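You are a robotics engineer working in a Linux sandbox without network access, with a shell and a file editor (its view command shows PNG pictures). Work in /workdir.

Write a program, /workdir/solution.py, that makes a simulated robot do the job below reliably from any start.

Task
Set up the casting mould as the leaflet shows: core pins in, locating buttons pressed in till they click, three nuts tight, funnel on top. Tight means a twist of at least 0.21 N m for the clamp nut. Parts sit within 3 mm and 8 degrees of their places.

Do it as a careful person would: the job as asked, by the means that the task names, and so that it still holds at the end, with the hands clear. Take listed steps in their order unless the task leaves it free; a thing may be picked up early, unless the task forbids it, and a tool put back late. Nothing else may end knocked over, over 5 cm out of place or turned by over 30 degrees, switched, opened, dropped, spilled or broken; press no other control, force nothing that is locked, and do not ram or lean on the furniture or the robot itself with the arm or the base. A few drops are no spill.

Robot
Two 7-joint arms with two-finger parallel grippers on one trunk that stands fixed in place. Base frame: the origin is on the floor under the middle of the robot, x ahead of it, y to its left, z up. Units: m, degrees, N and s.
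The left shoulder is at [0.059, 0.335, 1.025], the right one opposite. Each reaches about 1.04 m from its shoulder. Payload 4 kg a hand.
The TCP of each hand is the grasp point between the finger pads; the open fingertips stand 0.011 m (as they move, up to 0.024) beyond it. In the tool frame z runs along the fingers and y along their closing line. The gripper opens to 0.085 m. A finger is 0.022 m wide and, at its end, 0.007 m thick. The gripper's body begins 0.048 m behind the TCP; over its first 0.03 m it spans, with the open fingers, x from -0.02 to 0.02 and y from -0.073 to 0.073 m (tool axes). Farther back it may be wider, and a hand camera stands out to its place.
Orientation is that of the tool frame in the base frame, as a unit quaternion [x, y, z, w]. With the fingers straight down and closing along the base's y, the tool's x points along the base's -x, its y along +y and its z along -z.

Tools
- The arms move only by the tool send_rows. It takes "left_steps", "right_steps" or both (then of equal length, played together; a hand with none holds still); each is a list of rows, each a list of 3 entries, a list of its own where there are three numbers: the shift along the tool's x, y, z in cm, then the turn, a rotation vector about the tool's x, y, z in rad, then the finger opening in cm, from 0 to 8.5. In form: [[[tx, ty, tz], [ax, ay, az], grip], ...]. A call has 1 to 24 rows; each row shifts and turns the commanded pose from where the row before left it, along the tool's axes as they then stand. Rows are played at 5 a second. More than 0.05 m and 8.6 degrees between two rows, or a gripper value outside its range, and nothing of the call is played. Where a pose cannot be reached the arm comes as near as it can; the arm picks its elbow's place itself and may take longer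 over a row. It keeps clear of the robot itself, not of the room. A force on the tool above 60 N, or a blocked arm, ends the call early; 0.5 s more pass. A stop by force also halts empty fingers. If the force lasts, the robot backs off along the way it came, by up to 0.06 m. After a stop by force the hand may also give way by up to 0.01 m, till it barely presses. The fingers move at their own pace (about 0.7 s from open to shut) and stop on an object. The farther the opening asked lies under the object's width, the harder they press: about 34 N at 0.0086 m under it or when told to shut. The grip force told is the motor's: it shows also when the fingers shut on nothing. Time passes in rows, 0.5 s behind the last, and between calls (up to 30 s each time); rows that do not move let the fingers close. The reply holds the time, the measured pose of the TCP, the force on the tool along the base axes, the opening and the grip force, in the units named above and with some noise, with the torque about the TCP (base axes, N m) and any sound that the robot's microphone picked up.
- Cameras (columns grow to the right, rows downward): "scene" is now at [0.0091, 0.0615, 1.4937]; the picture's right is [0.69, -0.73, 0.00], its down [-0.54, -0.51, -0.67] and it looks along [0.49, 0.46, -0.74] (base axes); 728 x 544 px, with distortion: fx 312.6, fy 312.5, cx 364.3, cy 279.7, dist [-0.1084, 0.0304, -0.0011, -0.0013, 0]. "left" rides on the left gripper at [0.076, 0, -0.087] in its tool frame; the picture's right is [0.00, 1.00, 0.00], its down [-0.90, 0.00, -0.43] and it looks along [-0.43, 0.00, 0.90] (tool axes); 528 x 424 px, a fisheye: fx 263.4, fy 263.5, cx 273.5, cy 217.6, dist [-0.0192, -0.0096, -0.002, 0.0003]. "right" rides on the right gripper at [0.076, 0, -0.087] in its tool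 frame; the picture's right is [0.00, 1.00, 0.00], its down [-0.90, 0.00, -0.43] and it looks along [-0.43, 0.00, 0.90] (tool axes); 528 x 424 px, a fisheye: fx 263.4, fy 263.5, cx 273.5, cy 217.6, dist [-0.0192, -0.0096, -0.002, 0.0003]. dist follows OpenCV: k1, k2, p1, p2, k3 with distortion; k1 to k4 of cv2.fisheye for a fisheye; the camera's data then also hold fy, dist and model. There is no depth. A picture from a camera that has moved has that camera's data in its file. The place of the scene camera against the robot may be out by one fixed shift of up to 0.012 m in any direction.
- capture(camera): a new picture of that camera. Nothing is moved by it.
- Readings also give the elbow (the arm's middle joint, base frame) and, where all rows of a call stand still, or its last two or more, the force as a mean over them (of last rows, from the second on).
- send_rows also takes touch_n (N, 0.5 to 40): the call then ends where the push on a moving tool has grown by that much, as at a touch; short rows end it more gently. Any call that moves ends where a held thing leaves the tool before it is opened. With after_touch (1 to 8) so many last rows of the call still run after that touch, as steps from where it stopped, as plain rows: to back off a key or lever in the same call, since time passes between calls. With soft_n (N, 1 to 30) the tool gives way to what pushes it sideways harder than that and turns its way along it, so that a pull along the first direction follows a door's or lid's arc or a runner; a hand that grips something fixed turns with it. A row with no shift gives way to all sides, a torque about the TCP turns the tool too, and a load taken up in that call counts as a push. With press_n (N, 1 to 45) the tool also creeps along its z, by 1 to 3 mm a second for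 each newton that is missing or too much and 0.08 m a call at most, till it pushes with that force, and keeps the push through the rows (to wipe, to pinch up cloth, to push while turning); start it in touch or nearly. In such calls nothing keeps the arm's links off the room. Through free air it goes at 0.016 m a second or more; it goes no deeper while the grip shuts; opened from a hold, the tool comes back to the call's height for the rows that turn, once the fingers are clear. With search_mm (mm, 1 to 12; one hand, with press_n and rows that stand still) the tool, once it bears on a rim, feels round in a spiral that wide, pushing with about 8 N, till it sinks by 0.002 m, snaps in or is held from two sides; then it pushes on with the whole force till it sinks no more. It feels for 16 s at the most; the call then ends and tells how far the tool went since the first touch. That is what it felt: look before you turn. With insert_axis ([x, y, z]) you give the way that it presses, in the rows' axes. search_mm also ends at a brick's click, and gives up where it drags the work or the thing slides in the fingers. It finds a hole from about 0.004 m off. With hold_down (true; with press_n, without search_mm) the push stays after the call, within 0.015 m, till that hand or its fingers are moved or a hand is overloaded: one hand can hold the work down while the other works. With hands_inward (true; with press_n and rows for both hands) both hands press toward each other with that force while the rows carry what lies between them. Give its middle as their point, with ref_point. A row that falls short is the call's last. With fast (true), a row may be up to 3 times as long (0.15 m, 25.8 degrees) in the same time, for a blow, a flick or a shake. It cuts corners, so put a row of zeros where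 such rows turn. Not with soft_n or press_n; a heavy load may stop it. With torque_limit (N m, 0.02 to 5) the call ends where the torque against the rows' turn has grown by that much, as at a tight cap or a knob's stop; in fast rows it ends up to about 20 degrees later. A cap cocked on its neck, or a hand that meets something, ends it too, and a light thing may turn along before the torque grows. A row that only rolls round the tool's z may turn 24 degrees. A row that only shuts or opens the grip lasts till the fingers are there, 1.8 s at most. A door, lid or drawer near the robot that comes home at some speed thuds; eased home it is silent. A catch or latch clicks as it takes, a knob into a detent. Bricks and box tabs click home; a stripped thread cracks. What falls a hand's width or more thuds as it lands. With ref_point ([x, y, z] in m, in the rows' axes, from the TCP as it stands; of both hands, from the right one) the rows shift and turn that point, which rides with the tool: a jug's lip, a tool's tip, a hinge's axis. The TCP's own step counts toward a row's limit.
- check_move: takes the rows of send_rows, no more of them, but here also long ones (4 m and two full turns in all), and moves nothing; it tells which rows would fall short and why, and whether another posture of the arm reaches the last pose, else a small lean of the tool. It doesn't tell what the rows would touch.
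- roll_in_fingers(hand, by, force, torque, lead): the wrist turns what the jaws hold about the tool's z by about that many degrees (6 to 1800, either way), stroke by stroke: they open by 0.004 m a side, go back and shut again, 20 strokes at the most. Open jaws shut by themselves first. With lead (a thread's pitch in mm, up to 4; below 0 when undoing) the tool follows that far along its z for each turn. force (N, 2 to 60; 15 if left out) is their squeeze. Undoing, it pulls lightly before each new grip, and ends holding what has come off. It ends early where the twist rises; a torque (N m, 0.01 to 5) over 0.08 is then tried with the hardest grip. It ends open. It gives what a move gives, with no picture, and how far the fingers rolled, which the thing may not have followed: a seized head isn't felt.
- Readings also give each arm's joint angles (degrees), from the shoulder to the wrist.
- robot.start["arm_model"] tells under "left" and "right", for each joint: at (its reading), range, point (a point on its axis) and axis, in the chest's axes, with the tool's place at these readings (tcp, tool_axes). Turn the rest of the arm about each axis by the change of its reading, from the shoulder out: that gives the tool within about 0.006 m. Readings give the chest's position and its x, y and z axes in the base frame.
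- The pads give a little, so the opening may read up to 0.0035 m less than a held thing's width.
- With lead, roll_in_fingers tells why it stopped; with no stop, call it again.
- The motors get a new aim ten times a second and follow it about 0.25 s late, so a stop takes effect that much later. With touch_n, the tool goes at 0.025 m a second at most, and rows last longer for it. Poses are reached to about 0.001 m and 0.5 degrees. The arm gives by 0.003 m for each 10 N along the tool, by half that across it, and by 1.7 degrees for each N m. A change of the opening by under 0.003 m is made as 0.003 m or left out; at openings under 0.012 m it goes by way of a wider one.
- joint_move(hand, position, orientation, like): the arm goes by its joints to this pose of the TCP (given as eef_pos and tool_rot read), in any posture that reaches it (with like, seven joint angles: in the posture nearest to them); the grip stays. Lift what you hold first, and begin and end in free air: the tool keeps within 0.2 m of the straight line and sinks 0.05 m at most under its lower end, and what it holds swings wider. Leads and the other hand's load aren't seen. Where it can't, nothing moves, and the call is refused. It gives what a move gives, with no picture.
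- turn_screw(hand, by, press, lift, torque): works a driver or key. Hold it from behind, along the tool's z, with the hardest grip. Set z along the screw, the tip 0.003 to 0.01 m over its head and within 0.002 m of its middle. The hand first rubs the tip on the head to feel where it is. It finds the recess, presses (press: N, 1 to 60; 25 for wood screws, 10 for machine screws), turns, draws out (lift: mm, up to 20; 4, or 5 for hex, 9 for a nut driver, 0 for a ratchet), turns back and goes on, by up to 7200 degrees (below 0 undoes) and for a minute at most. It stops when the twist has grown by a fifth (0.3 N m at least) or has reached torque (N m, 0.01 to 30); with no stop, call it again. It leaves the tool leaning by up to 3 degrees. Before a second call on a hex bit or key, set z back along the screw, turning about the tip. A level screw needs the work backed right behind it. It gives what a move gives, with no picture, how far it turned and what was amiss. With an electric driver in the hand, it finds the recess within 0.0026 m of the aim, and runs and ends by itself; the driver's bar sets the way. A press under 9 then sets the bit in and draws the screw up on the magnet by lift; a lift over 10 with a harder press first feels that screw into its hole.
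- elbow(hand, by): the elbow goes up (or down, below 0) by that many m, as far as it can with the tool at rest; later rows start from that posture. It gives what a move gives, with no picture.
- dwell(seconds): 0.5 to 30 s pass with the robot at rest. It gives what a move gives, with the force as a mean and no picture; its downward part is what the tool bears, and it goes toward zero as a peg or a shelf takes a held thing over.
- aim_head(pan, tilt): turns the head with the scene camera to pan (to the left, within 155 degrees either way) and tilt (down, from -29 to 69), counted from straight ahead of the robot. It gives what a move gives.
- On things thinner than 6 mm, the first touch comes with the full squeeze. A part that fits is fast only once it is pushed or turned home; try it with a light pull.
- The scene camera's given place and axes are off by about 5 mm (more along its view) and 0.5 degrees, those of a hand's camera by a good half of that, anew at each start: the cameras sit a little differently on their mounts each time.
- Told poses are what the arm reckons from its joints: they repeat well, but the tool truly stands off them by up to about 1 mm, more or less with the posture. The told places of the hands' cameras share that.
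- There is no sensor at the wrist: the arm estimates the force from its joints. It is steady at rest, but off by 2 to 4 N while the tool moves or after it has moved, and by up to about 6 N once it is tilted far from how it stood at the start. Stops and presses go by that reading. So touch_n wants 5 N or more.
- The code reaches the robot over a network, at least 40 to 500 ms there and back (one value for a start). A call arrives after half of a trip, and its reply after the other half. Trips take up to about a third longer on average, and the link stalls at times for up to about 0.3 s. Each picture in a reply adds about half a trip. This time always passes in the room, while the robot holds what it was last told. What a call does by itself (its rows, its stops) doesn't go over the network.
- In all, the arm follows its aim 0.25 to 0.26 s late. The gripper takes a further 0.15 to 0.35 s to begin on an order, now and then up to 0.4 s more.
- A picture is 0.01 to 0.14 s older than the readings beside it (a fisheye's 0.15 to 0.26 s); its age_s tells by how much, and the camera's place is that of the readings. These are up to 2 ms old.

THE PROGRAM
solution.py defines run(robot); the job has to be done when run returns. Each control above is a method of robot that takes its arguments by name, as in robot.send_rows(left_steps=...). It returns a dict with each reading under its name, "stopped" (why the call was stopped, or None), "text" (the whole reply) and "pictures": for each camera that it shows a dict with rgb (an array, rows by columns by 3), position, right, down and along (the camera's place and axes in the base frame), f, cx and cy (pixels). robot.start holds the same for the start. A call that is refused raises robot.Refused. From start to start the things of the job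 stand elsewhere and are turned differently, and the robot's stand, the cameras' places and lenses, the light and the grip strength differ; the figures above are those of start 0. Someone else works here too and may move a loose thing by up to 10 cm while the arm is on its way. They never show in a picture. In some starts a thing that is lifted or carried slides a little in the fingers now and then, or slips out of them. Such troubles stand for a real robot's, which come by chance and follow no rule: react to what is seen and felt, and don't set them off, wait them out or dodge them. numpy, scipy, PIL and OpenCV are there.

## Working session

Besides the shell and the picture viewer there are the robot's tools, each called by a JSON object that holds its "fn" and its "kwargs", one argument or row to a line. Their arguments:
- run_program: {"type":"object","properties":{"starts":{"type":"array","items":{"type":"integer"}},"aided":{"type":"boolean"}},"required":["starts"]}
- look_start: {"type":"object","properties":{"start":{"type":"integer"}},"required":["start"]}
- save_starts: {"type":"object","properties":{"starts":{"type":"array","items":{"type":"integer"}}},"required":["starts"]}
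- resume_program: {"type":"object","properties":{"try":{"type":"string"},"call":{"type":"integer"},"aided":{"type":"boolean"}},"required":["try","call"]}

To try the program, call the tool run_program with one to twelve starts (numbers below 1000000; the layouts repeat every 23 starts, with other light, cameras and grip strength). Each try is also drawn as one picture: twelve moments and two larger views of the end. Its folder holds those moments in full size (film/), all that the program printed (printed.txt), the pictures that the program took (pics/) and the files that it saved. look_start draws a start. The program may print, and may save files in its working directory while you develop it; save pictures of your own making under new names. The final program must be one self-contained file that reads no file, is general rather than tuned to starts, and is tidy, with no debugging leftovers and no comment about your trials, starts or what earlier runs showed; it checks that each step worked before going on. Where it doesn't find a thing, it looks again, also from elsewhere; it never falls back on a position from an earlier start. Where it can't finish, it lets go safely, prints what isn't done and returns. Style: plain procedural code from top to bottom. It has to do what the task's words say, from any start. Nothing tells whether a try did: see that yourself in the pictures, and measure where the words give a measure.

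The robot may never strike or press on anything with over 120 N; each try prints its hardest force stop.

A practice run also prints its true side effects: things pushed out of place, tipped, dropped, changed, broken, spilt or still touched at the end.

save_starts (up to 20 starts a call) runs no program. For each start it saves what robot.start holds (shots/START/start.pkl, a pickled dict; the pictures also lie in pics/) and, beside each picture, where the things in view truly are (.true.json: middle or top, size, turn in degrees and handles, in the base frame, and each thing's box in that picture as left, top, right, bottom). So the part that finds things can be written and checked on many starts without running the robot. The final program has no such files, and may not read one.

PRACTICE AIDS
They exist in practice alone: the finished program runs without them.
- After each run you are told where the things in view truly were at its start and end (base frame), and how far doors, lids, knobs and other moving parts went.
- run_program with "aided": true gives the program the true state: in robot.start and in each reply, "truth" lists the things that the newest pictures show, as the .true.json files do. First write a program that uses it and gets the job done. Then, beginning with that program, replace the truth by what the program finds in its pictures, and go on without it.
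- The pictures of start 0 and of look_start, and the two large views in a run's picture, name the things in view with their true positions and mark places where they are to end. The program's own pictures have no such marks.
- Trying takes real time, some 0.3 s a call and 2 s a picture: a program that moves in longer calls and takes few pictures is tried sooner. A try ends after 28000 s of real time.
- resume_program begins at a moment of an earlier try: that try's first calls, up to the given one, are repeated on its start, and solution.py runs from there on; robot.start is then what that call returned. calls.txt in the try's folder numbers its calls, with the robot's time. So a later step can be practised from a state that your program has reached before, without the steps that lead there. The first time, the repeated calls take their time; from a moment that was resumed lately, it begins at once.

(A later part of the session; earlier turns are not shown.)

```bash
cd /workdir && cat src/70_find.py
```

```text
# ---------------------------------------------------------------- finding things

def ramp(value, low, high):
    return np.clip((value - low) / (high - low), 0, 1)


def colour_likeness(kind, colours):
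    """How much each pixel has the part's colour, from 0 to 1."""
    red, green, blue = np.moveaxis(np.maximum(colours, 0.02), -1, 0)
    light, warmth, yellowness = (red + green + blue) / 3, 1 - green / red, 1 - blue / green
    if kind == "lower":
        return ramp(warmth, 0.35, 0.48)
    if kind == "upper":
        return ramp(light, 0.6, 0.45) * ramp(np.maximum(abs(warmth), abs(yellowness)), 0.35, 0.25)
    if kind == "plate":
        return ramp(1 - red / blue, 0.3, 0.5)
    if kind == "rack":
        return ramp(warmth, 0.1, 0.17) * ramp(warmth, 0.44, 0.36) * ramp(yellowness, 0.12, 0.22) * ramp(yellowness, 0.62, 0.5)
    if kind == "funnel":
        return ramp(yellowness, 0.04, 0.09) * ramp(yellowness, 0.38, 0.28) * ramp(warmth, 0.16, 0.1)
    if kind in ("nut", "pin"):
        return ramp(yellowness, 0.38, 0.55) * ramp(warmth, 0.5, 0.4)
    return ramp(np.maximum(abs(warmth), abs(yellowness)), 0.2, 0.12) * ramp(light, 0.55, 0.7)


def solids_of(thing):
    """Upright solids that enclose the part."""
    form, at, z = thing.shape, thing.position, thing.position[2]
    if lying(thing):
        centres = at + np.outer([0.25, 0.7], form.height * thing.axes[:, 2])
        return [post(centre, form.radius, centre[2] + form.radius) for centre in centres]
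    if thing.kind == "table":
        return [post(at, form.radius, z + TABLE_TOP)] + [post(stud, 0.0045, z + STUD_TOP) for stud in stud_places(thing)]
    if thing.kind == "rack":
        return [block(at, yaw_of(thing), 0.066, 0.036, z + RACK_TOP)]
    if thing.kind == "plate":
        return ([post(at + 0.0246 * heading(a), 0.0066, z + PLATE) for a in range(0, 360, 20)]
                + [block(at + 0.05 * heading(a), a, 0.025, 0.011, z + PLATE) for a in yaw_of(thing) + THIRDS])
    return [post(at, form.radius, middle(thing)[2] + form.height / 2)]


def stud_places(table):
    return table.position + STUD_CIRCLE * heading(yaw_of(table) + THIRDS)


def solids_among(things):
    return [solid for thing in things for solid in solids_of(thing)]


def floors():
    """The levels that a part can rest on, each with the things whose tops form it; first the bench."""
    hosts = [thing for thing in W.things if thing.shape.period and thing.kind != "table"]
    return [(W.top, None)] + [(host.position[2] + host.shape.height, host) for host in hosts]


def over(host, points, margin):
    """Which points lie over the host, or over the bench if there is none, or no more than margin beside it."""
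    if host is None:
        return on_bench(points, -margin)
    return distances(points.reshape(-1, 3) * [1, 1, 0], solids_of(host)).reshape(points.shape[:-1]) < margin


def uncovered(view, things, floor):
    """The pixels that show neither the hand nor a thing that stands higher than the floor."""
    free = view.usable.copy()
    out = heading(np.arange(0, 360, 15))
    for x, y, yaw, length, breadth, radius, top in solids_among(things):
        if top > floor + 0.002:
            rim = (np.sign(out) * [length, breadth, 0] + (radius + 0.002) * out) @ turn_z(yaw).T + [x, y, 0]
            pixels = project(view, np.vstack([rim + floor * UP, rim + (top + 0.001) * UP]))
            cv2.fillConvexPoly(free, cv2.convexHull(pixels.round().astype(np.int32)), 0)
    return free


def local_mean(values, weights, kernel):
    total = cv2.filter2D(weights.astype(np.float32), -1, kernel, borderType=cv2.BORDER_CONSTANT)
    inside = cv2.filter2D((values * weights).astype(np.float32), -1, kernel, borderType=cv2.BORDER_CONSTANT)
    return inside / np.maximum(total, 0.3 * kernel.sum())


def ring_kernel(inner, outer, step):
    offsets = step * np.arange(-int(outer / step), int(outer / step) + 1)
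    radius = np.hypot(offsets, offsets[:, None])
    return ((radius >= inner) & (radius <= outer)).astype(np.float32)


def bend(image, step):
    """The three second derivatives of an image at the scale of a button's highlight."""
    down, right = np.gradient(blur(image, 0.0022 / step))
    return np.array([np.gradient(right, axis=1), *np.gradient(down)]) * (0.0022 / step) ** 2


def likeness_map(kind, views, grid, step, known, floor):
    """How much the part's look is seen around each cell of the grid.

    A button is told by its highlight, the table by its lack of grain, everything else by its colour.
    """
    total, count = 0.0, np.zeros(grid.shape[:2])
    for view in views:
        pixels = project(view, grid)
        colours = sample(view.rgb, pixels, cv2.INTER_CUBIC)
        shown = sample(uncovered(view, known, floor), pixels, cv2.INTER_NEAREST) > 0
        shown &= cv2.erode(sample(view.usable, pixels, cv2.INTER_NEAREST), np.ones((9, 9))) > 0
        likeness = colour_likeness(kind, blur(colours, 0.7))
        if kind == "button":
            likeness = bend(np.log(np.maximum(colours.min(2), 0.5)), step)
        elif kind == "table" and (shown & on_bench(grid)).any():
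            light = np.log(np.maximum(colours.mean(2), 0.05))
            detail = np.abs(blur(light, 0.001 / step) - blur(light * shown, 0.004 / step) / (blur(shown, 0.004 / step) + 1e-3))
            detail = blur(detail * shown, 0.004 / step) / (blur(shown, 0.004 / step) + 0.01)
            likeness *= ramp(detail / (np.median(detail[shown & on_bench(grid)]) + 1e-6), 0.9, 0.5)
        weight = shown * (0.3 / np.linalg.norm(grid - eye(view)[0], axis=2)) ** 4
        total, count = total + likeness * weight, count + weight
    if kind == "button":
        xx, yy, xy = total / (count + 0.2)
        return -4 * (xx + yy) - 5.6 * np.hypot((xx - yy) / 2, xy)
    likeness, shown = total / np.maximum(count, 1e-6), count > 0
    inner, outer = {"plate": (0.019, 0.029), "rack": (0, 0.06), "funnel": (0, 0.025), "pin": (0, 0.005),
                    "nut": (0, 0.014)}.get(kind, (0, 0.075))
    inside = local_mean(likeness, shown, ring_kernel(inner, outer, step))
    around = local_mean(likeness, shown, ring_kernel(outer + 0.006, outer + 0.014, step))
    return inside - 0.5 * around - (kind == "plate") * local_mean(likeness, shown, ring_kernel(0, 0.012, step))


def candidates(kind, views, centre, reach, known, count):
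    """The likeliest places for a part of the kind within reach of the centre, each with its likeness."""
    form, found = SHAPES[kind], []
    step = 0.002 if form.radius > 0.02 else 0.0012
    level = {"pin": 0.011, "button": 0.007, "funnel": 0.035}.get(kind, form.height)
    for floor, host in floors()[:1] if form.period else floors():
        spot, half = (centre, reach) if host is None else (host.position, host.shape.radius)
        grid = level_grid(spot, floor + level, half + form.radius + 0.02, step)
        likeness = likeness_map(kind, views, grid, step, known, floor)
        likeness[~over(host, grid, 0.002) | (np.linalg.norm(grid[..., :2] - centre[:2], axis=2) > reach)] = 0
        for _ in range(count):
            cell = np.unravel_index(likeness.argmax(), likeness.shape)
            found.append((grid[cell] - level * UP, float(likeness[cell])))
            likeness[np.linalg.norm(grid - grid[cell], axis=2) < max(1.8 * form.radius, 0.016)] = 0
    return sorted(found, key=lambda item: -item[1])[:count]


def resting_poses(thing, known):
    """The ways in which the part can rest at about its place, each with the turns worth trying."""
    form, place = thing.shape, middle(thing)
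    if form.period:
        level = part(thing.kind, np.r_[place[:2], thing.position[2] if thing.seated else W.top], turn_z(yaw_of(thing)))
        return [(level, np.arange(-form.period / 2, form.period / 2, 3))]
    poses = []
    for floor, host in floors():
        if host is None or over(host, place, 0.005):
            spot = np.r_[place[:2], floor]
            poses.append((part(thing.kind, spot), (0,)))
            if small(thing):
                if host:
                    poses.append((part(thing.kind, spot - SUNK[thing.kind] * UP), (0,)))
                beside = known and host is None and distances(spot[None], solids_among(known))[0] < 0.012
                for pitch in (0, -28, 28) if beside else (0,):
                    axes = turn_y(90 + pitch)
                    centre = spot + (form.radius + 0.0001 * abs(pitch)) * UP
                    poses.append((part(thing.kind, centre - axes[:, 2] * form.height / 2, axes), range(0, 360, 10)))
    return poses


def fit(thing, views, reach, known):
    """Fits a part at rest to the pictures, from a rough place. Its lead tells by how much other poses fit worse."""
    form, hiding = thing.shape, solids_among(known)
    step = max(reach / 12, 0.0006 if small(thing) else 0.001)
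    trials = [search(pose, views, reach, step, (turn,), hiding) for pose, turns in resting_poses(thing, known) for turn in turns]
    for trial in trials:
        trial.score -= 0.04 * propped(trial)
    best = max(trials, key=lambda trial: trial.score)
    rivals = [trial.score for trial in trials if trial.axes[:, 2] @ best.axes[:, 2] < 0.5]
    found = refine(best, views, freedom_at_rest(best), hiding)
    found.lead = best.score - max(rivals + [0])
    return found


def touch_up(thing, views, hiding):
    """Fits an upright part whose place is known to a millimetre or two."""
    rough = search(thing, views, 0.002, 0.0005, solids=hiding)
    return refine(rough, views, [0.002, 0.002, 0, 0, 0, 1.5 * (thing.shape.period > 0)], hiding)


def resemblance(thing, views, solids=()):
    """How well what lies within a turned part's outline matches its metal or colour, from 0 to 1."""
    marks = []
    for view in () if thing.shape.period else views:
        pixels, inside = outline(thing, view, solids).pixels, np.zeros_like(view.usable)
        if len(pixels) > 4:
            cv2.fillConvexPoly(inside, cv2.convexHull(pixels.round().astype(np.int32)), 1)
            colours = view.rgb[(inside & view.usable) > 0]
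            if thing.kind == "button":
                grey = (np.ptp(colours, axis=1) < 0.3 * colours.max(1)) & (colours.mean(1) > 0.3)
                usual, highlight = np.percentile(colours.min(1), [50, 99])
                marks.append(ramp(grey.mean(), 0.3, 0.55) * ramp(highlight / (usual + 0.01), 1.2, 1.6))
            else:
                marks.append(ramp(colour_likeness(thing.kind, colours).mean(), 0, 0.15 if thing.kind == "funnel" else 0.3))
    return 1.0 if thing.shape.period else float(np.mean(marks or [0]))


def propped(thing):
    return 0.1 < abs(thing.axes[2, 2]) < 0.9


def freedom_at_rest(thing):
    if propped(thing):
        return [0.003, 0.003, 0.002, 8, 8, 8]
    return [0.004, 0.004, 0, 0, 0, 8 * (lying(thing) or thing.shape.period > 0)]


def convincing(thing):
    return thing.score > (0.25 if thing.shape.sign == 0 else 0.5 if ring(thing) else 0.35)


def spot_parts(kind, views, centre, reach, known):
    """The parts of the kind that the pictures seem to show within reach of the centre, the likeliest first."""
    found = []
    count = {"button": 9, "pin": 5, "nut": 4}.get(kind, 1)
    for place, likeness in candidates(kind, views, centre, reach, known, count):
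        if likeness > 0.35:
            nearest = sorted(views, key=lambda view: np.linalg.norm(eye(view)[0] - place))
            thing = part(kind, place)
            showing = [view for view in nearest if outline(thing, view).share > 0.5][:3 if small(thing) else 6]
            thing = fit(thing, showing, 0.012 if thing.shape.radius > 0.02 else 0.006, known)
            thing.likeness = thing.score + 0.12 * likeness
            if thing.score > 0.15:
                found.append(thing)
    found.sort(key=lambda thing: -thing.likeness)
    return [thing for k, thing in enumerate(found) if all(gap(middle(thing), middle(other)) > 0.01 for other in found[:k])]


def on_bench(points, margin=0.0):
    """Which points lie over the open part of the bench top, at least margin from its edge and the leaflet."""
    if W.bench is None:
        return np.ones(points.shape[:-1], bool)
    local = (points - W.bench.centre) @ turn_z(W.bench.yaw)
    inside = (np.abs(local[..., :2]) < W.bench.half - margin).all(-1)
    left, right, foot = W.bench.leaflet
    return inside & ~((local[..., 0] > left - margin) & (local[..., 0] < right + margin) & (local[..., 1] > foot - margin))


def find_leaflet(views, yaw):
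    """The middle of the leaflet's foot, a long bright edge on the far side that runs the way the rack does."""
    step = 0.002
    grid = level_grid([0, 0], 0, 0.62, step) @ turn_z(yaw).T + np.r_[W.middle[:2], W.top]
    total, count = np.zeros((2, *grid.shape[:2]))
    for view in views:
        colours, shown = from_above(view, grid)
        light = np.log(np.maximum(blur(colours.min(2), 1), 0.7))
        shown = np.roll(shown, -2, 0) & np.roll(shown, 2, 0)
        total, count = total + shown * np.tanh((np.roll(light, -2, 0) - np.roll(light, 2, 0)) / 0.25), count + shown
    edge = cv2.blur((total / np.maximum(count, 1) - 0.1 * (count > 0)).astype(np.float32), (int(LEAFLET_WIDTH / step), 3))
    edge[:len(edge) // 2] = 0
    if edge.max() < 0.2:
        raise Trouble("the leaflet is not seen")
    return grid[np.unravel_index(edge.argmax(), edge.shape)]


def find_bench(views, foot, yaw):
    """The bench top's rectangle, from where the views agree on its grain."""
    step = 0.0015
    grid = level_grid(W.middle, W.top, 0.62, step)
    slopes, count = np.zeros((2, *grid.shape[:2]), np.float32), np.zeros(grid.shape[:2], np.float32)
    agree, pairs = np.zeros((3, *grid.shape[:2]), np.float32), count.copy()
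    for view in views:
        pattern, plain = grain(view, grid, step)
        slope = np.array(np.gradient(pattern)) * plain
        agree += [slope[0] * slopes[0], slope[1] * slopes[1], (slope[0] * slopes[1] + slope[1] * slopes[0]) / 2]
        pairs, slopes, count = pairs + count * plain, slopes + slope, count + plain
    xx, yy, xy = [blur(term, 5) / (blur(pairs, 5) + 0.2) for term in agree]
    mean, spread = (xx + yy) / 2, np.hypot((xx - yy) / 2, xy)
    speckled = mean - spread
    typical = np.percentile(speckled[np.linalg.norm(grid - W.middle, axis=2) < 0.2], 80)
    granite = (speckled > 0.12 * typical) & (speckled > 0.2 * mean) & (pairs > 0)
    granite = cv2.morphologyEx(granite.astype(np.uint8), cv2.MORPH_OPEN, ring_kernel(0, 0.008, step).astype(np.uint8))
    joined = largest(cv2.dilate(granite, ring_kernel(0, 0.03, step).astype(np.uint8))) & (granite > 0)
    low, high = np.percentile(grid[joined] @ turn_z(yaw), [0.1, 99.9], axis=0)
    high[1] = max(high[1], foot @ heading(yaw + 90) + LEAFLET_DEPTH)
    centre = turn_z(yaw) @ (low + high) / 2
    along, back, _ = (foot - centre) @ turn_z(yaw)
    W.bench = Record(centre=centre, yaw=yaw, half=(high - low)[:2] / 2,
                     leaflet=(along - LEAFLET_WIDTH / 2, along + LEAFLET_WIDTH / 2, back))


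def largest(mask):
    count, labels, stats, _ = cv2.connectedComponentsWithStats(mask.astype(np.uint8))
    if count < 2:
        raise Trouble("the bench or the leaflet is not seen")
    return labels == 1 + stats[1:, cv2.CC_STAT_AREA].argmax()


def furniture():
    """The bench, the leaning leaflet, and a wall taken to stand behind each edge that faces away from the robot."""
    if W.bench is None:
        return [block(W.middle, 0, 3, 3, W.top + LEAFLET_HEIGHT)]
    bench, axes = W.bench, turn_z(W.bench.yaw)
    solids = [block(W.middle, 0, 3, 3, W.top)]
    left, right, foot = bench.leaflet
    for k in range(12):
        depth = 0.2 - LEAFLET_DEPTH * k / 12
        centre = bench.centre + axes @ [(left + right) / 2, foot + 0.2 - depth / 2, 0]
        solids.append(block(centre, bench.yaw, (right - left) / 2, depth / 2, W.top + LEAFLET_HEIGHT * (k + 1) / 12))
    for side in range(4):
        out, reach = heading(bench.yaw + 90 * side), bench.half[side % 2]
        if bench.centre @ out + reach > 0:
            solids.append(block(bench.centre + (reach + 0.5) * out, bench.yaw + 90 * side, 0.5, 2, 3))
    return solids


def solids(*skip):
    """All that the hands must keep clear of; until the parts are found, a layer as high as the studs."""
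    unknown = [] if W.things else [block(W.middle, 0, 3, 3, W.top + STUD_TOP)]
    return furniture() + unknown + solids_among(others(*skip))


def red_disc(view):
    """Rough place of the lower mould half from its look and its known size, or None."""
    colours = blur(view.rgb, 1)
    colours = colours / np.median(colours[(view.usable > 0) & (np.ptp(colours, axis=2) < 0.3 * colours.max(2))], axis=0)
    red = (colour_likeness("lower", colours) > 0.5) & (view.usable > 0) & (colours[..., 0] > 0.3)
    red = cv2.morphologyEx(red.astype(np.uint8), cv2.MORPH_CLOSE, np.ones((5, 5)))
    if red.sum() < 400:
        return None
    rim = cv2.convexHull(cv2.findNonZero(largest(red).astype(np.uint8)))[:, 0]
    if cv2.contourArea(rim) < 400 or not cv2.erode(view.usable, np.ones((5, 5)))[rim[:, 1], rim[:, 0]].all():
        return None
    camera = eye(view)[0]
    spots = on_level(view, rim.astype(float), camera[2] - 1) - camera
    centre, sides, _ = cv2.minAreaRect(spots[:, :2].astype(np.float32))
    across = np.ptp(spots @ heading(bearing(centre) + 90))
    if min(sides) < 0.7 * max(sides):
        return None
    return camera + np.r_[centre, -1] * 2 * SHAPES["lower"].radius / across - HALF / 2 * UP
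```

```bash
cd /workdir && cat src/75_look.py src/80_plan.py
```

```text
# ---------------------------------------------------------------- looking

CAMERA = np.array([0.076, 0.0, -0.087])


def balls_of(hand):
    arm = W.arms[hand]
    balls = hand_balls(min(arm.opening, WIDE) if arm.held is None else width(hand))
    return balls if arm.held is None else np.vstack([balls, arm.held.balls])


def travel(hand, goal):
    """Takes the hand to the pose by a clear way, after the other hand has made room."""
    for other in HANDS:
        if other != hand and gap(measured(other)[0], rest_pose(other)) > 0.05:
            go(other, rest_pose(other))
    go(hand, goal)


def go(hand, goal):
    here = where(hand)
    way = find_way(hand, here, unwound(hand, goal), balls_of(hand), solids())
    note("way", hand, way)
    if way is None:
        raise Trouble("no clear way for the %s hand" % hand)
    for start, end in zip([here] + way, way):
        for pose in np.linspace(start, end, int(abs(end[3] - start[3]) / 100) + 2)[1:]:
            stopped = follow(hand, [pose])
            if stopped or effort(where(hand), pose) > 0.012:
                raise Trouble("the %s hand did not get there: %s" % (hand, stopped or "it fell short"))
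            lift_elbow(hand)


def in_sight(pose, target, around):
    camera = pose[:3] + tool_axes(pose) @ CAMERA
    return distances(np.linspace(target, camera, 40)[2:], around).min() > 0.004


def look_poses(hand, target, spot, around, hiding, tilts, prefer):
    """Clear poses that have the target at this spot of the tool frame, the handiest first."""
    here, balls, options = where(hand), balls_of(hand), []
    for yaw, tilt in product(range(0, 360, 15), tilts):
        pose = np.r_[0, 0, 0, yaw, tilt].astype(float)
        pose = unwound(hand, shifted(pose, target - tool_axes(pose) @ spot))
        strain = posture(hand, pose).strain
        if strain < 0.98:
            options.append((effort(here, pose) + 0.006 * abs(tilt) + max(strain - 0.85, 0) + prefer(pose), pose))
    return (pose for _, pose in sorted(options, key=lambda option: option[0])
            if clearance(hand, pose, balls, around) > 0.012 and in_sight(pose, target, hiding))


def look(hand, target, spot, hiding, earlier=(), tilts=(0, 15, 30, 45, -20)):
    """A picture with the target at about that spot of the tool frame, from another side than the earlier ones."""
    def prefer(pose):
        sight = unit(pose[:3] + tool_axes(pose) @ CAMERA - target)
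        return sum(2 * max(0, 0.55 - np.linalg.norm(sight - unit(eye(view)[0] - target))) for view in earlier)

    for farther in (0, 0.015, 0.035, 0.07, 0.14):
        for pose in islice(look_poses(hand, target, spot + farther * UP, solids(), hiding, tilts, prefer), 3):
            if find_way(hand, where(hand), pose, balls_of(hand), solids()):
                travel(hand, pose)
                return balance(capture(hand))
    raise Trouble("the %s hand cannot get a look" % hand)


def look_at(hand, thing, earlier=()):
    """A picture in which the part is as large as can be."""
    hiding = solids(thing, *[other for other in W.things if other.astray or (other.seated and thing.seated)])
    if small(thing):
        return look(hand, middle(thing) + 0.004 * UP, np.array([0.083, 0, -0.012]), hiding, earlier, (30, 20, 40, 0))
    spot = np.array([0.045, 0, 0.115] if thing.shape.period else [0.04, 0, 0.055])
    return look(hand, middle(thing) + 0.012 * UP, spot, hiding, earlier)


def look_around(place):
    """Two pictures from well above that show all around the place."""
    views = []
    for _ in range(2):
        views.append(look(nearest_hand(place), np.r_[place[:2], W.top + 0.02], np.array([0.05, 0, 0.15]), furniture(), views))
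    return views


def nearest_hand(place):
    return min(W.hands, key=lambda hand: gap(W.arms[hand].shoulder, place))


def scan():
    """Pictures of every stretch of the bench, from other sides than in the scan before."""
    bench, views = W.bench, []
    cells = np.array([[x * (1 if y else -1), y, 0] for y in (-1, 0, 1) for x in (-1, 0, 1)]) * np.r_[bench.half - 0.09, 0]
    spots = [spot for spot in cells @ turn_z(bench.yaw).T + bench.centre if on_bench(spot)]
    for hand, spot in product(W.hands[::-1], spots):
        if gap(W.arms[hand].shoulder, spot) < 0.08 + gap(W.arms[nearest_hand(spot)].shoulder, spot):
            with suppress(Trouble):
                views.append(look(hand, spot + 0.01 * UP, np.array([0.04, 0, 0.17]), furniture(), W.scanned))
    W.scanned = views
    return views


def overview(hand, askew):
    """Pictures of the whole bench from above the leaflet's height, with the hand turned that much further."""
    shoulder = W.arms[hand].shoulder
    ahead, side = bearing(W.middle - shoulder), 1 if hand == "right" else -1
    poses = []
    for turn, tilt, back in ((35, 25, 0), (90, 10, 0.05), (270, 10, 0.05), (325, 25, 0)):
        place = shoulder + (np.clip(gap(W.middle, shoulder), 0.42, 0.5) - back) * heading(ahead)
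        poses.append(unwound(hand, np.r_[place[:2], W.top + LEAFLET_HEIGHT + 0.055, ahead + side * (turn + askew * np.sign(180 - turn)), tilt]))
    views = []
    for pose in poses if effort(where(hand), poses[0]) < effort(where(hand), poses[-1]) else poses[::-1]:
        travel(hand, pose)
        views.append(capture(hand))
    return views


def find_station():
    """Where the job stands, by the red mould half as the head camera sees it."""
    pan, tilt = W.robot.start["head pan, tilt"]
    for turn, nod in ((0, 0), (30, 0), (-30, 0), (0, -15), (70, 0), (-70, 0), (110, 0), (-110, 0)):
        call("aim_head", pan=float(np.clip(pan + turn, -150, 150)), tilt=tilt + nod)
        place = red_disc(make_view(W.robot.capture(camera="scene")["pictures"]["scene"]))
        if place is not None and 0.5 < place[2] < 1.1 and gap(place, [0, 0]) < 1.1:
            return place
    raise Trouble("the mould is not in sight")


def find_rack(views):
    found = spot_parts("rack", views, W.middle, 0.35, [])
    if not found:
        raise Trouble("the rack is not seen")
    return found[0]


def take_stock(views):
    """Finds all the loose parts anew; guesses beyond the number needed are kept as spares."""
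    W.things, W.spares = mould() + those("rack"), []
    for kind in ("lower", "upper", "plate", "table", "funnel", "nut", "pin", "button"):
        wanted = STEPS.get(kind, 1) - len(those(kind))
        found = spot_parts(kind, views, W.bench.centre, 0.45, W.things) if wanted else []
        W.things, W.spares = W.things + found[:wanted], W.spares + found[wanted:]


def confirm(thing):
    """Fixes the place of a part by close pictures and lists it among the things. Tells whether it is there."""
    hand, views = nearest_hand(thing.position), []
    W.things.append(thing)
    with suppress(Trouble):
        for _ in range(3):
            views.append(look_at(hand, thing, views))
            if len(views) > small(thing):
                found = fit(thing, views, 0.006 if small(thing) else 0.012, others(thing))
                if any(np.linalg.norm(middle(found) - middle(other)) < 0.008 for other in others(thing) if small(other)):
                    break
                if convincing(found) and (found.lead > 0.06 or len(views) == 3):
                    update(thing, found)
                    return True
                if len(views) == 2 and not convincing(found):
                    break
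    W.things = others(thing)
    return False


def seek(thing):
    """The part, or one like it near where it was last known to be, with its place freshly fixed; or None."""
    if not thing.astray:
        W.things = others(thing)
        if confirm(thing):
            return thing
    views = look_around(thing.position)
    W.things = others(thing)
    return next(filter(confirm, spot_parts(thing.kind, views, thing.position, 0.14, W.things)[:2]), None)


def fetch(kind):
    """A loose part of the kind whose place is exactly known; one that has been worked on comes first."""
    loose = [thing for thing in those(kind) if not thing.seated]
    for thing in sorted(loose, key=lambda thing: (not thing.astray, thing.failures, not thing.handled, -thing.score)):
        found = seek(thing)
        if found:
            return found
    for spare in [spare for spare in W.spares if spare.kind == kind]:
        W.spares = [other for other in W.spares if other is not spare]
        if confirm(spare):
            return spare
    take_stock(scan())
    raise Trouble("no loose %s was where it had been seen" % kind)


def update(thing, fitted):
    """Gives the thing its new place; the parts of the mould move as one."""
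    turn, origin = turn_z(yaw_of(fitted) - yaw_of(thing)), thing.position
    for member in mould() if thing.seated else ():
        member.position, member.axes = fitted.position + turn @ (member.position - origin), turn @ member.axes
    thing.position, thing.axes, thing.score, thing.squash = fitted.position.copy(), fitted.axes, fitted.score, fitted.squash


# ---------------------------------------------------------------- planning a pick and place

PAD = 0.011  # half the width of a finger
HOVER = 0.035
# The lowest and the highest level that the pads take, the radius of the hole for one finger, the outer radius.
GRIPS = {"lower": (0.006, HALF, 0.0175, 0.075), "upper": (0.004, HALF, 0.0175, 0.075),
         "plate": (0.0015, PLATE, 0.0182, 0.031), "funnel": (0.024, 0.046, 0, 0.027), "nut": (0.003, 0.014, 0, 0.015),
         "pin": (0.0115, 0.0185, 0, 0.006), "button": (0.0095, 0.016, 0, 0.0065)}
TILTS = (0, 10, -10, 20, -20, 30, -30, 40, -40, -50, -60)


def seat_of(kind, index=0):
    """A part of that kind as it sits in the finished mould."""
    table = the("table")
    circle, first = {"pin": (PIN_CIRCLE, 60), "button": (BUTTON_CIRCLE, 0), "nut": (STUD_CIRCLE, 0)}.get(kind, (0, 0))
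    level = {"lower": 0, "plate": 2 * HALF, "nut": 2 * HALF + PLATE, "funnel": 2 * HALF + PLATE}.get(kind, HALF)
    place = circle * heading(yaw_of(table) + first + 120 * index) + (TABLE_TOP + level - SUNK.get(kind, 0)) * UP
    seat = part(kind, table.position + place, table.axes)
    seat.seated = True
    return seat


def guide_length(seat):
    """How far above its seat a part meets its hole or the studs."""
    return SUNK.get(seat.kind) or W.top + STUD_TOP - seat.position[2]


def with_tip_at(tip, yaw, tilt, opening):
    pose = np.r_[tip, yaw, tilt]
    return shifted(pose, -tip_reach(opening) * tool_axes(pose)[:, 2])


def grasp_upright(thing, turn, tilt, side, along):
    """The hand's pose on an upright part, and the part's width there.

    A ring is taken by its wall on that side of its hole, or the plate by an arm that far along.
    """
    low, high, hole, radius = GRIPS[thing.kind]
    if along:
        hole, radius = 0, 0.011
    yaw, sine, cosine = turn + yaw_of(thing) * (thing.shape.period > 0), np.sin(np.radians(abs(tilt))), np.cos(np.radians(tilt))
    level = low + PAD * sine
    ahead = ((high - level) * sine / cosine + PAD / cosine - PAD * cosine) / 2
    inner = np.sqrt(max(hole ** 2 - (ahead + PAD * cosine) ** 2, 0)) if hole else -radius
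    offset = turn_z(yaw) @ [along + np.sign(tilt) * ahead, side * (radius + inner) / 2, level]
    return with_tip_at(thing.position + offset, yaw, tilt, radius - inner), radius - inner


def grasp_lying(thing, turn, tilt, side, along):
    """Like grasp_upright, for a lying pin or button; turn counts from the way its shank points.

    With side set, the fingers lean towards the shank and leave its end free to stand on.
    """
    form, yaw = thing.shape, turn + bearing(-thing.axes[:, 2])
    sine, cosine = np.sin(np.radians(abs(tilt))), np.cos(np.radians(tilt))
    if side:
        centre = middle(thing) + np.sign(tilt) * (form.height / 2 - 0.0018 - PAD * cosine) * heading(yaw)
    else:
        along += np.sign(tilt) * PAD * (cosine - (1 - abs(tilt) / 45) ** 2)
        centre = middle(thing) + 0.0018 * thing.axes[:, 2] + along * heading(yaw)
    skew = abs(np.sin(np.radians(turn)))
    breadth = 2 * form.radius + (form.height - 2 * form.radius) * np.sqrt(skew)
    return with_tip_at(np.r_[centre[:2], underside(thing) + 0.001 + PAD * sine], yaw, tilt, breadth), breadth


def grasp(thing, choice):
    return (grasp_lying if lying(thing) else grasp_upright)(thing, *choice)


def body_balls(thing):
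    """The part as balls [x, y, z, radius] in its own frame."""
    form = thing.shape
    if small(thing):
        return np.array([[0, 0, 0.004, 0.004], [0, 0, 0.012, form.radius], [0, 0, form.height - 0.0065, form.radius]])
    size = min(form.height / 2, 0.012)
    return np.array([[*(r * heading(a))[:2], z, size] for z in {size, form.height - size}
                     for r in np.arange(form.radius - size, 0, -2.5 * size)
                     for a in np.linspace(0, 360, int(3.5 * r / size) + 3, endpoint=False)])


def underside(thing):
    balls = body_balls(thing)
    return thing.position[2] + (balls[:, :3] @ thing.axes[2] - balls[:, 3]).min()


def in_hand(thing, position, axes):
    """The part as it lies in the frame of a tool at that place."""
    held = Record(thing=thing, position=(thing.position - position) @ axes, axes=axes.T @ thing.axes)
    balls = body_balls(thing)
    held.balls = np.c_[balls[:, :3] @ held.axes.T + held.position, balls[:, 3]]
    return held


def as_held(held, position, axes):
    """A copy of the held part where a tool at that place has it."""
    thing = moved(held.thing, 0)
    thing.position, thing.axes = position + axes @ held.position, axes @ held.axes
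    return thing


def upright_pose(held, place, yaw, part_yaw=None):
    """The hand's pose, at about that yaw, that has the held part upright at the place."""
    pose = np.r_[0, 0, 0, yaw, np.degrees(np.arctan2(-held.axes[0, 2], -held.axes[2, 2]))]
    if part_yaw is not None:
        pose[3] += wrap(part_yaw - bearing(tool_axes(pose) @ held.axes[:, 0]), 120)
    return shifted(pose, place - tool_axes(pose) @ held.position)


def seating_pose(held, seat, yaw):
    return upright_pose(held, seat.position, yaw, yaw_of(seat) if seat.shape.period else None)


def laying_pose(grip, place, yaw):
    """The hand's pose that lays a part on the bench at the place just as it lay before."""
    pose = np.r_[0, 0, 0, yaw, grip.pose[4]]
    thing = as_held(grip.held, pose[:3], tool_axes(pose))
    return shifted(pose, place - np.r_[middle(thing)[:2], underside(thing)])


def rating(hand, pose, opening, rise, around, least_room=0.0005):
    """How awkward it is to come down from rise above to the pose with that opening; inf if it cannot be done."""
    strain = posture(hand, pose).strain
    if strain < 0.98:
        strain = max(strain, posture(hand, shifted(pose, rise * UP)).strain)
    if strain >= 0.98:
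        return np.inf
    balls = hand_balls(opening)
    over_bench = ((balls[48:, :3] @ tool_axes(pose)[2] + pose[2]) - balls[48:, 3]).min() - W.top
    room = clearance(hand, pose, balls, around)
    if room < least_room or over_bench < 0.003:
        return np.inf
    return 4 * max(strain - 0.88, 0) + 100 * max(0.006 - room, 0) + 10 * max(0.025 - room, 0)


def choices(thing):
    """The grasps worth trying on the part, as (turn, tilt, side, along), each with how much worse it holds."""
    if lying(thing):
        leans = () if propped(thing) else (20, 24, 30, 60, 70)
        return ([((turn, lean * sign, 1, 0), 0.1 * (lean == 30)) for turn, sign in ((0, 1), (180, -1)) for lean in leans]
                + [((turn, tilt, 0, along), 0.02 * abs(tilt) + 0.015 * abs(wrap(turn, 180)) + 100 * abs(along))
                   for turn in range(0, 360, 15) for tilt in (0, 15, -15, -30, -45) for along in (0, -0.006, 0.006)])
    if not thing.shape.period:
        return [((turn, tilt, 0, 0), 0.02 * abs(tilt)) for turn in range(0, 360, 15) for tilt in TILTS]
    skews, tilts = ((0,), (0,)) if thing.kind == "plate" else ((0, -10, 10, -20, 20), TILTS)
    found = [((third + 60 + skew - 90 * side, tilt, side, 0), 0.02 * abs(tilt) + 0.002 * abs(skew))
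             for third, skew, side, tilt in product(THIRDS, skews, (-1, 1), tilts)]
    if thing.kind == "plate":
        found += [((third + turn, tilt, 0, along), 0.6 + 0.02 * abs(tilt))
                  for third, (turn, along), tilt in product(THIRDS, ((0, 0.045), (180, -0.045)), TILTS)]
    return found


def grips(thing):
    """All the grips that a hand can take on the part, the handiest first; after a failure, some are left out."""
    around, found = solids(thing, *beneath(thing))[1:], []
    for (choice, cost), hand in product(choices(thing), W.hands):
        grip = Record(hand=hand, choice=choice)
        grip.pose, grip.width = grasp(thing, choice)
        grip.opening = min(grip.width + (0.01 if small(thing) else 0.014), WIDE)
        grip.cost = cost + 0.3 * thing.failures * W.chance.random()
        grip.cost += rating(hand, grip.pose, grip.opening, HOVER, around, 0.006 if lying(thing) and choice[2] else 0.0005)
        if np.isfinite(grip.cost):
            grip.held = in_hand(thing, grip.pose[:3], tool_axes(grip.pose))
            found.append(grip)
    return sorted(found, key=lambda grip: grip.cost)


def beneath(thing):
    """The things that the part rests on or in."""
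    level = underside(thing) + SUNK.get(thing.kind, 0) * (not lying(thing))
    return [host for host in others(thing) if host.shape.period and host.kind != "table" and thing.position[2] > W.top + 0.003
            and over(host, middle(thing), 0.003) and host.position[2] + host.shape.height < level + 0.002]


def cheapest(goal, usable, targets, cost_of):
    """The cheapest move of all grips and their (place, yaw) targets, trying no more grips than needed; or None."""
    best = Record(cost=np.inf)
    for grip in usable:
        for place, yaw in targets(grip) if grip.cost < best.cost else ():
            cost = grip.cost + cost_of(grip, place, yaw)
            if cost < best.cost:
                best = Record(goal=goal, grip=grip, place=place, yaw=yaw, cost=cost)
    return best if np.isfinite(best.cost) else None


def around_seat(seat, *skip):
    """What a hand at the seat must keep clear of: all but the rings below it and the stud that it sits on."""
    studs_beside = [post(stud, 0.0045, W.top + STUD_TOP) for stud in stud_places(the("table")) if gap(stud, seat.position) > 0.01]
    return solids(*skip, *[thing for thing in mould() if thing.shape.period])[1:] + studs_beside


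def plan_to_seat(thing, seat, usable):
    around, rated = around_seat(seat, thing), {}

    def cost_of(grip, place, yaw):
        turn, *rest = grip.choice
        key = (grip.hand, yaw, turn % 120 if seat.shape.period else 0, *rest)
        if key not in rated:
            rated[key] = rating(grip.hand, seating_pose(grip.held, seat, yaw), grip.opening, guide_length(seat) + 0.02, around)
        return rated[key]

    targets = [(seat.position, yaw) for yaw in range(0, 360, seat.shape.period or 15)]
    limit = {"plate": 10, "nut": 30, "funnel": 40}.get(thing.kind, 20)
    return cheapest("seat", [grip for grip in usable if abs(grip.pose[4]) <= limit], lambda grip: targets, cost_of)


def free_spots(thing, hand):
    """Roomy and handy places on the bench for the part, well apart, each with its cost."""
    spots = level_grid(W.bench.centre, W.top, 0.45, 0.015).reshape(-1, 3)
    spots = spots[on_bench(spots, max(thing.shape.radius, 0.035))]
    room = distances(spots, solids()[1:]) - thing.shape.radius
    far = [np.linalg.norm((spots - W.arms[h].shoulder)[:, :2], axis=1) for h in (nearest_hand(the("table").position), hand)]
    edge = sum(~on_bench(spots, margin) for margin in (0.05, 0.065, 0.08, 0.1, 0.12))
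    cost = (15 * np.maximum(0.045 - room, 0) + 15 * np.maximum(far[0] - 0.62, 0) + 2 * np.maximum(far[1] - 0.62, 0)
            + 0.12 * edge + 1.5 * np.linalg.norm(spots - thing.position, axis=1))
    cost[room < 0.006] = np.inf
    found = {}
    while len(found) < 14 and np.isfinite(cost.min()):
        spot = spots[cost.argmin()]
        found[tuple(spot)] = cost.min()
        cost[np.linalg.norm(spots - spot, axis=1) < 0.035] = np.inf
    return found


def plan_to_bench(goal, thing, usable):
    """The best way to "stand" or "lay" the part where it is handier, or None."""
    around, rated = solids(thing)[1:], {}
    spots = {hand: free_spots(thing, hand) for hand in W.hands}

    def cost_of(grip, place, yaw):
        turn, *rest = grip.choice
        key = (grip.hand, place, yaw, turn * lying(thing), *rest)
        if key not in rated:
            pose = upright_pose(grip.held, place, yaw) if goal == "stand" else laying_pose(grip, place, yaw)
            rated[key] = spots[grip.hand][place] + rating(grip.hand, pose, grip.opening, HOVER, around)
            if goal == "lay" and np.isfinite(rated[key]):
                laid = as_held(grip.held, pose[:3], tool_axes(pose))
                next_grasp = grasp_lying(laid, 0, 30, 1, 0)[0]
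                rated[key] += min(2, rating(nearest_hand(the("table").position), next_grasp, 0.023, HOVER, around))
        return rated[key] + 0.001 * abs(unwound(grip.hand, np.r_[place, yaw, 0])[3] - unwound(grip.hand, grip.pose)[3])

    return cheapest(goal, usable, lambda grip: product(spots[grip.hand], range(0, 360, 20)), cost_of)


def plan(thing, seat):
    """The next move of the part: to its seat if that can be done, else upright or at least into the open; or None."""
    usable = grips(thing)
    if not lying(thing):
        return plan_to_seat(thing, seat, usable) or plan_to_bench("stand", thing, usable)
    return (plan_to_bench("stand", thing, [grip for grip in usable if grip.choice[2]])
            or plan_to_bench("lay", thing, [grip for grip in usable if not grip.choice[2]][:12]))
```

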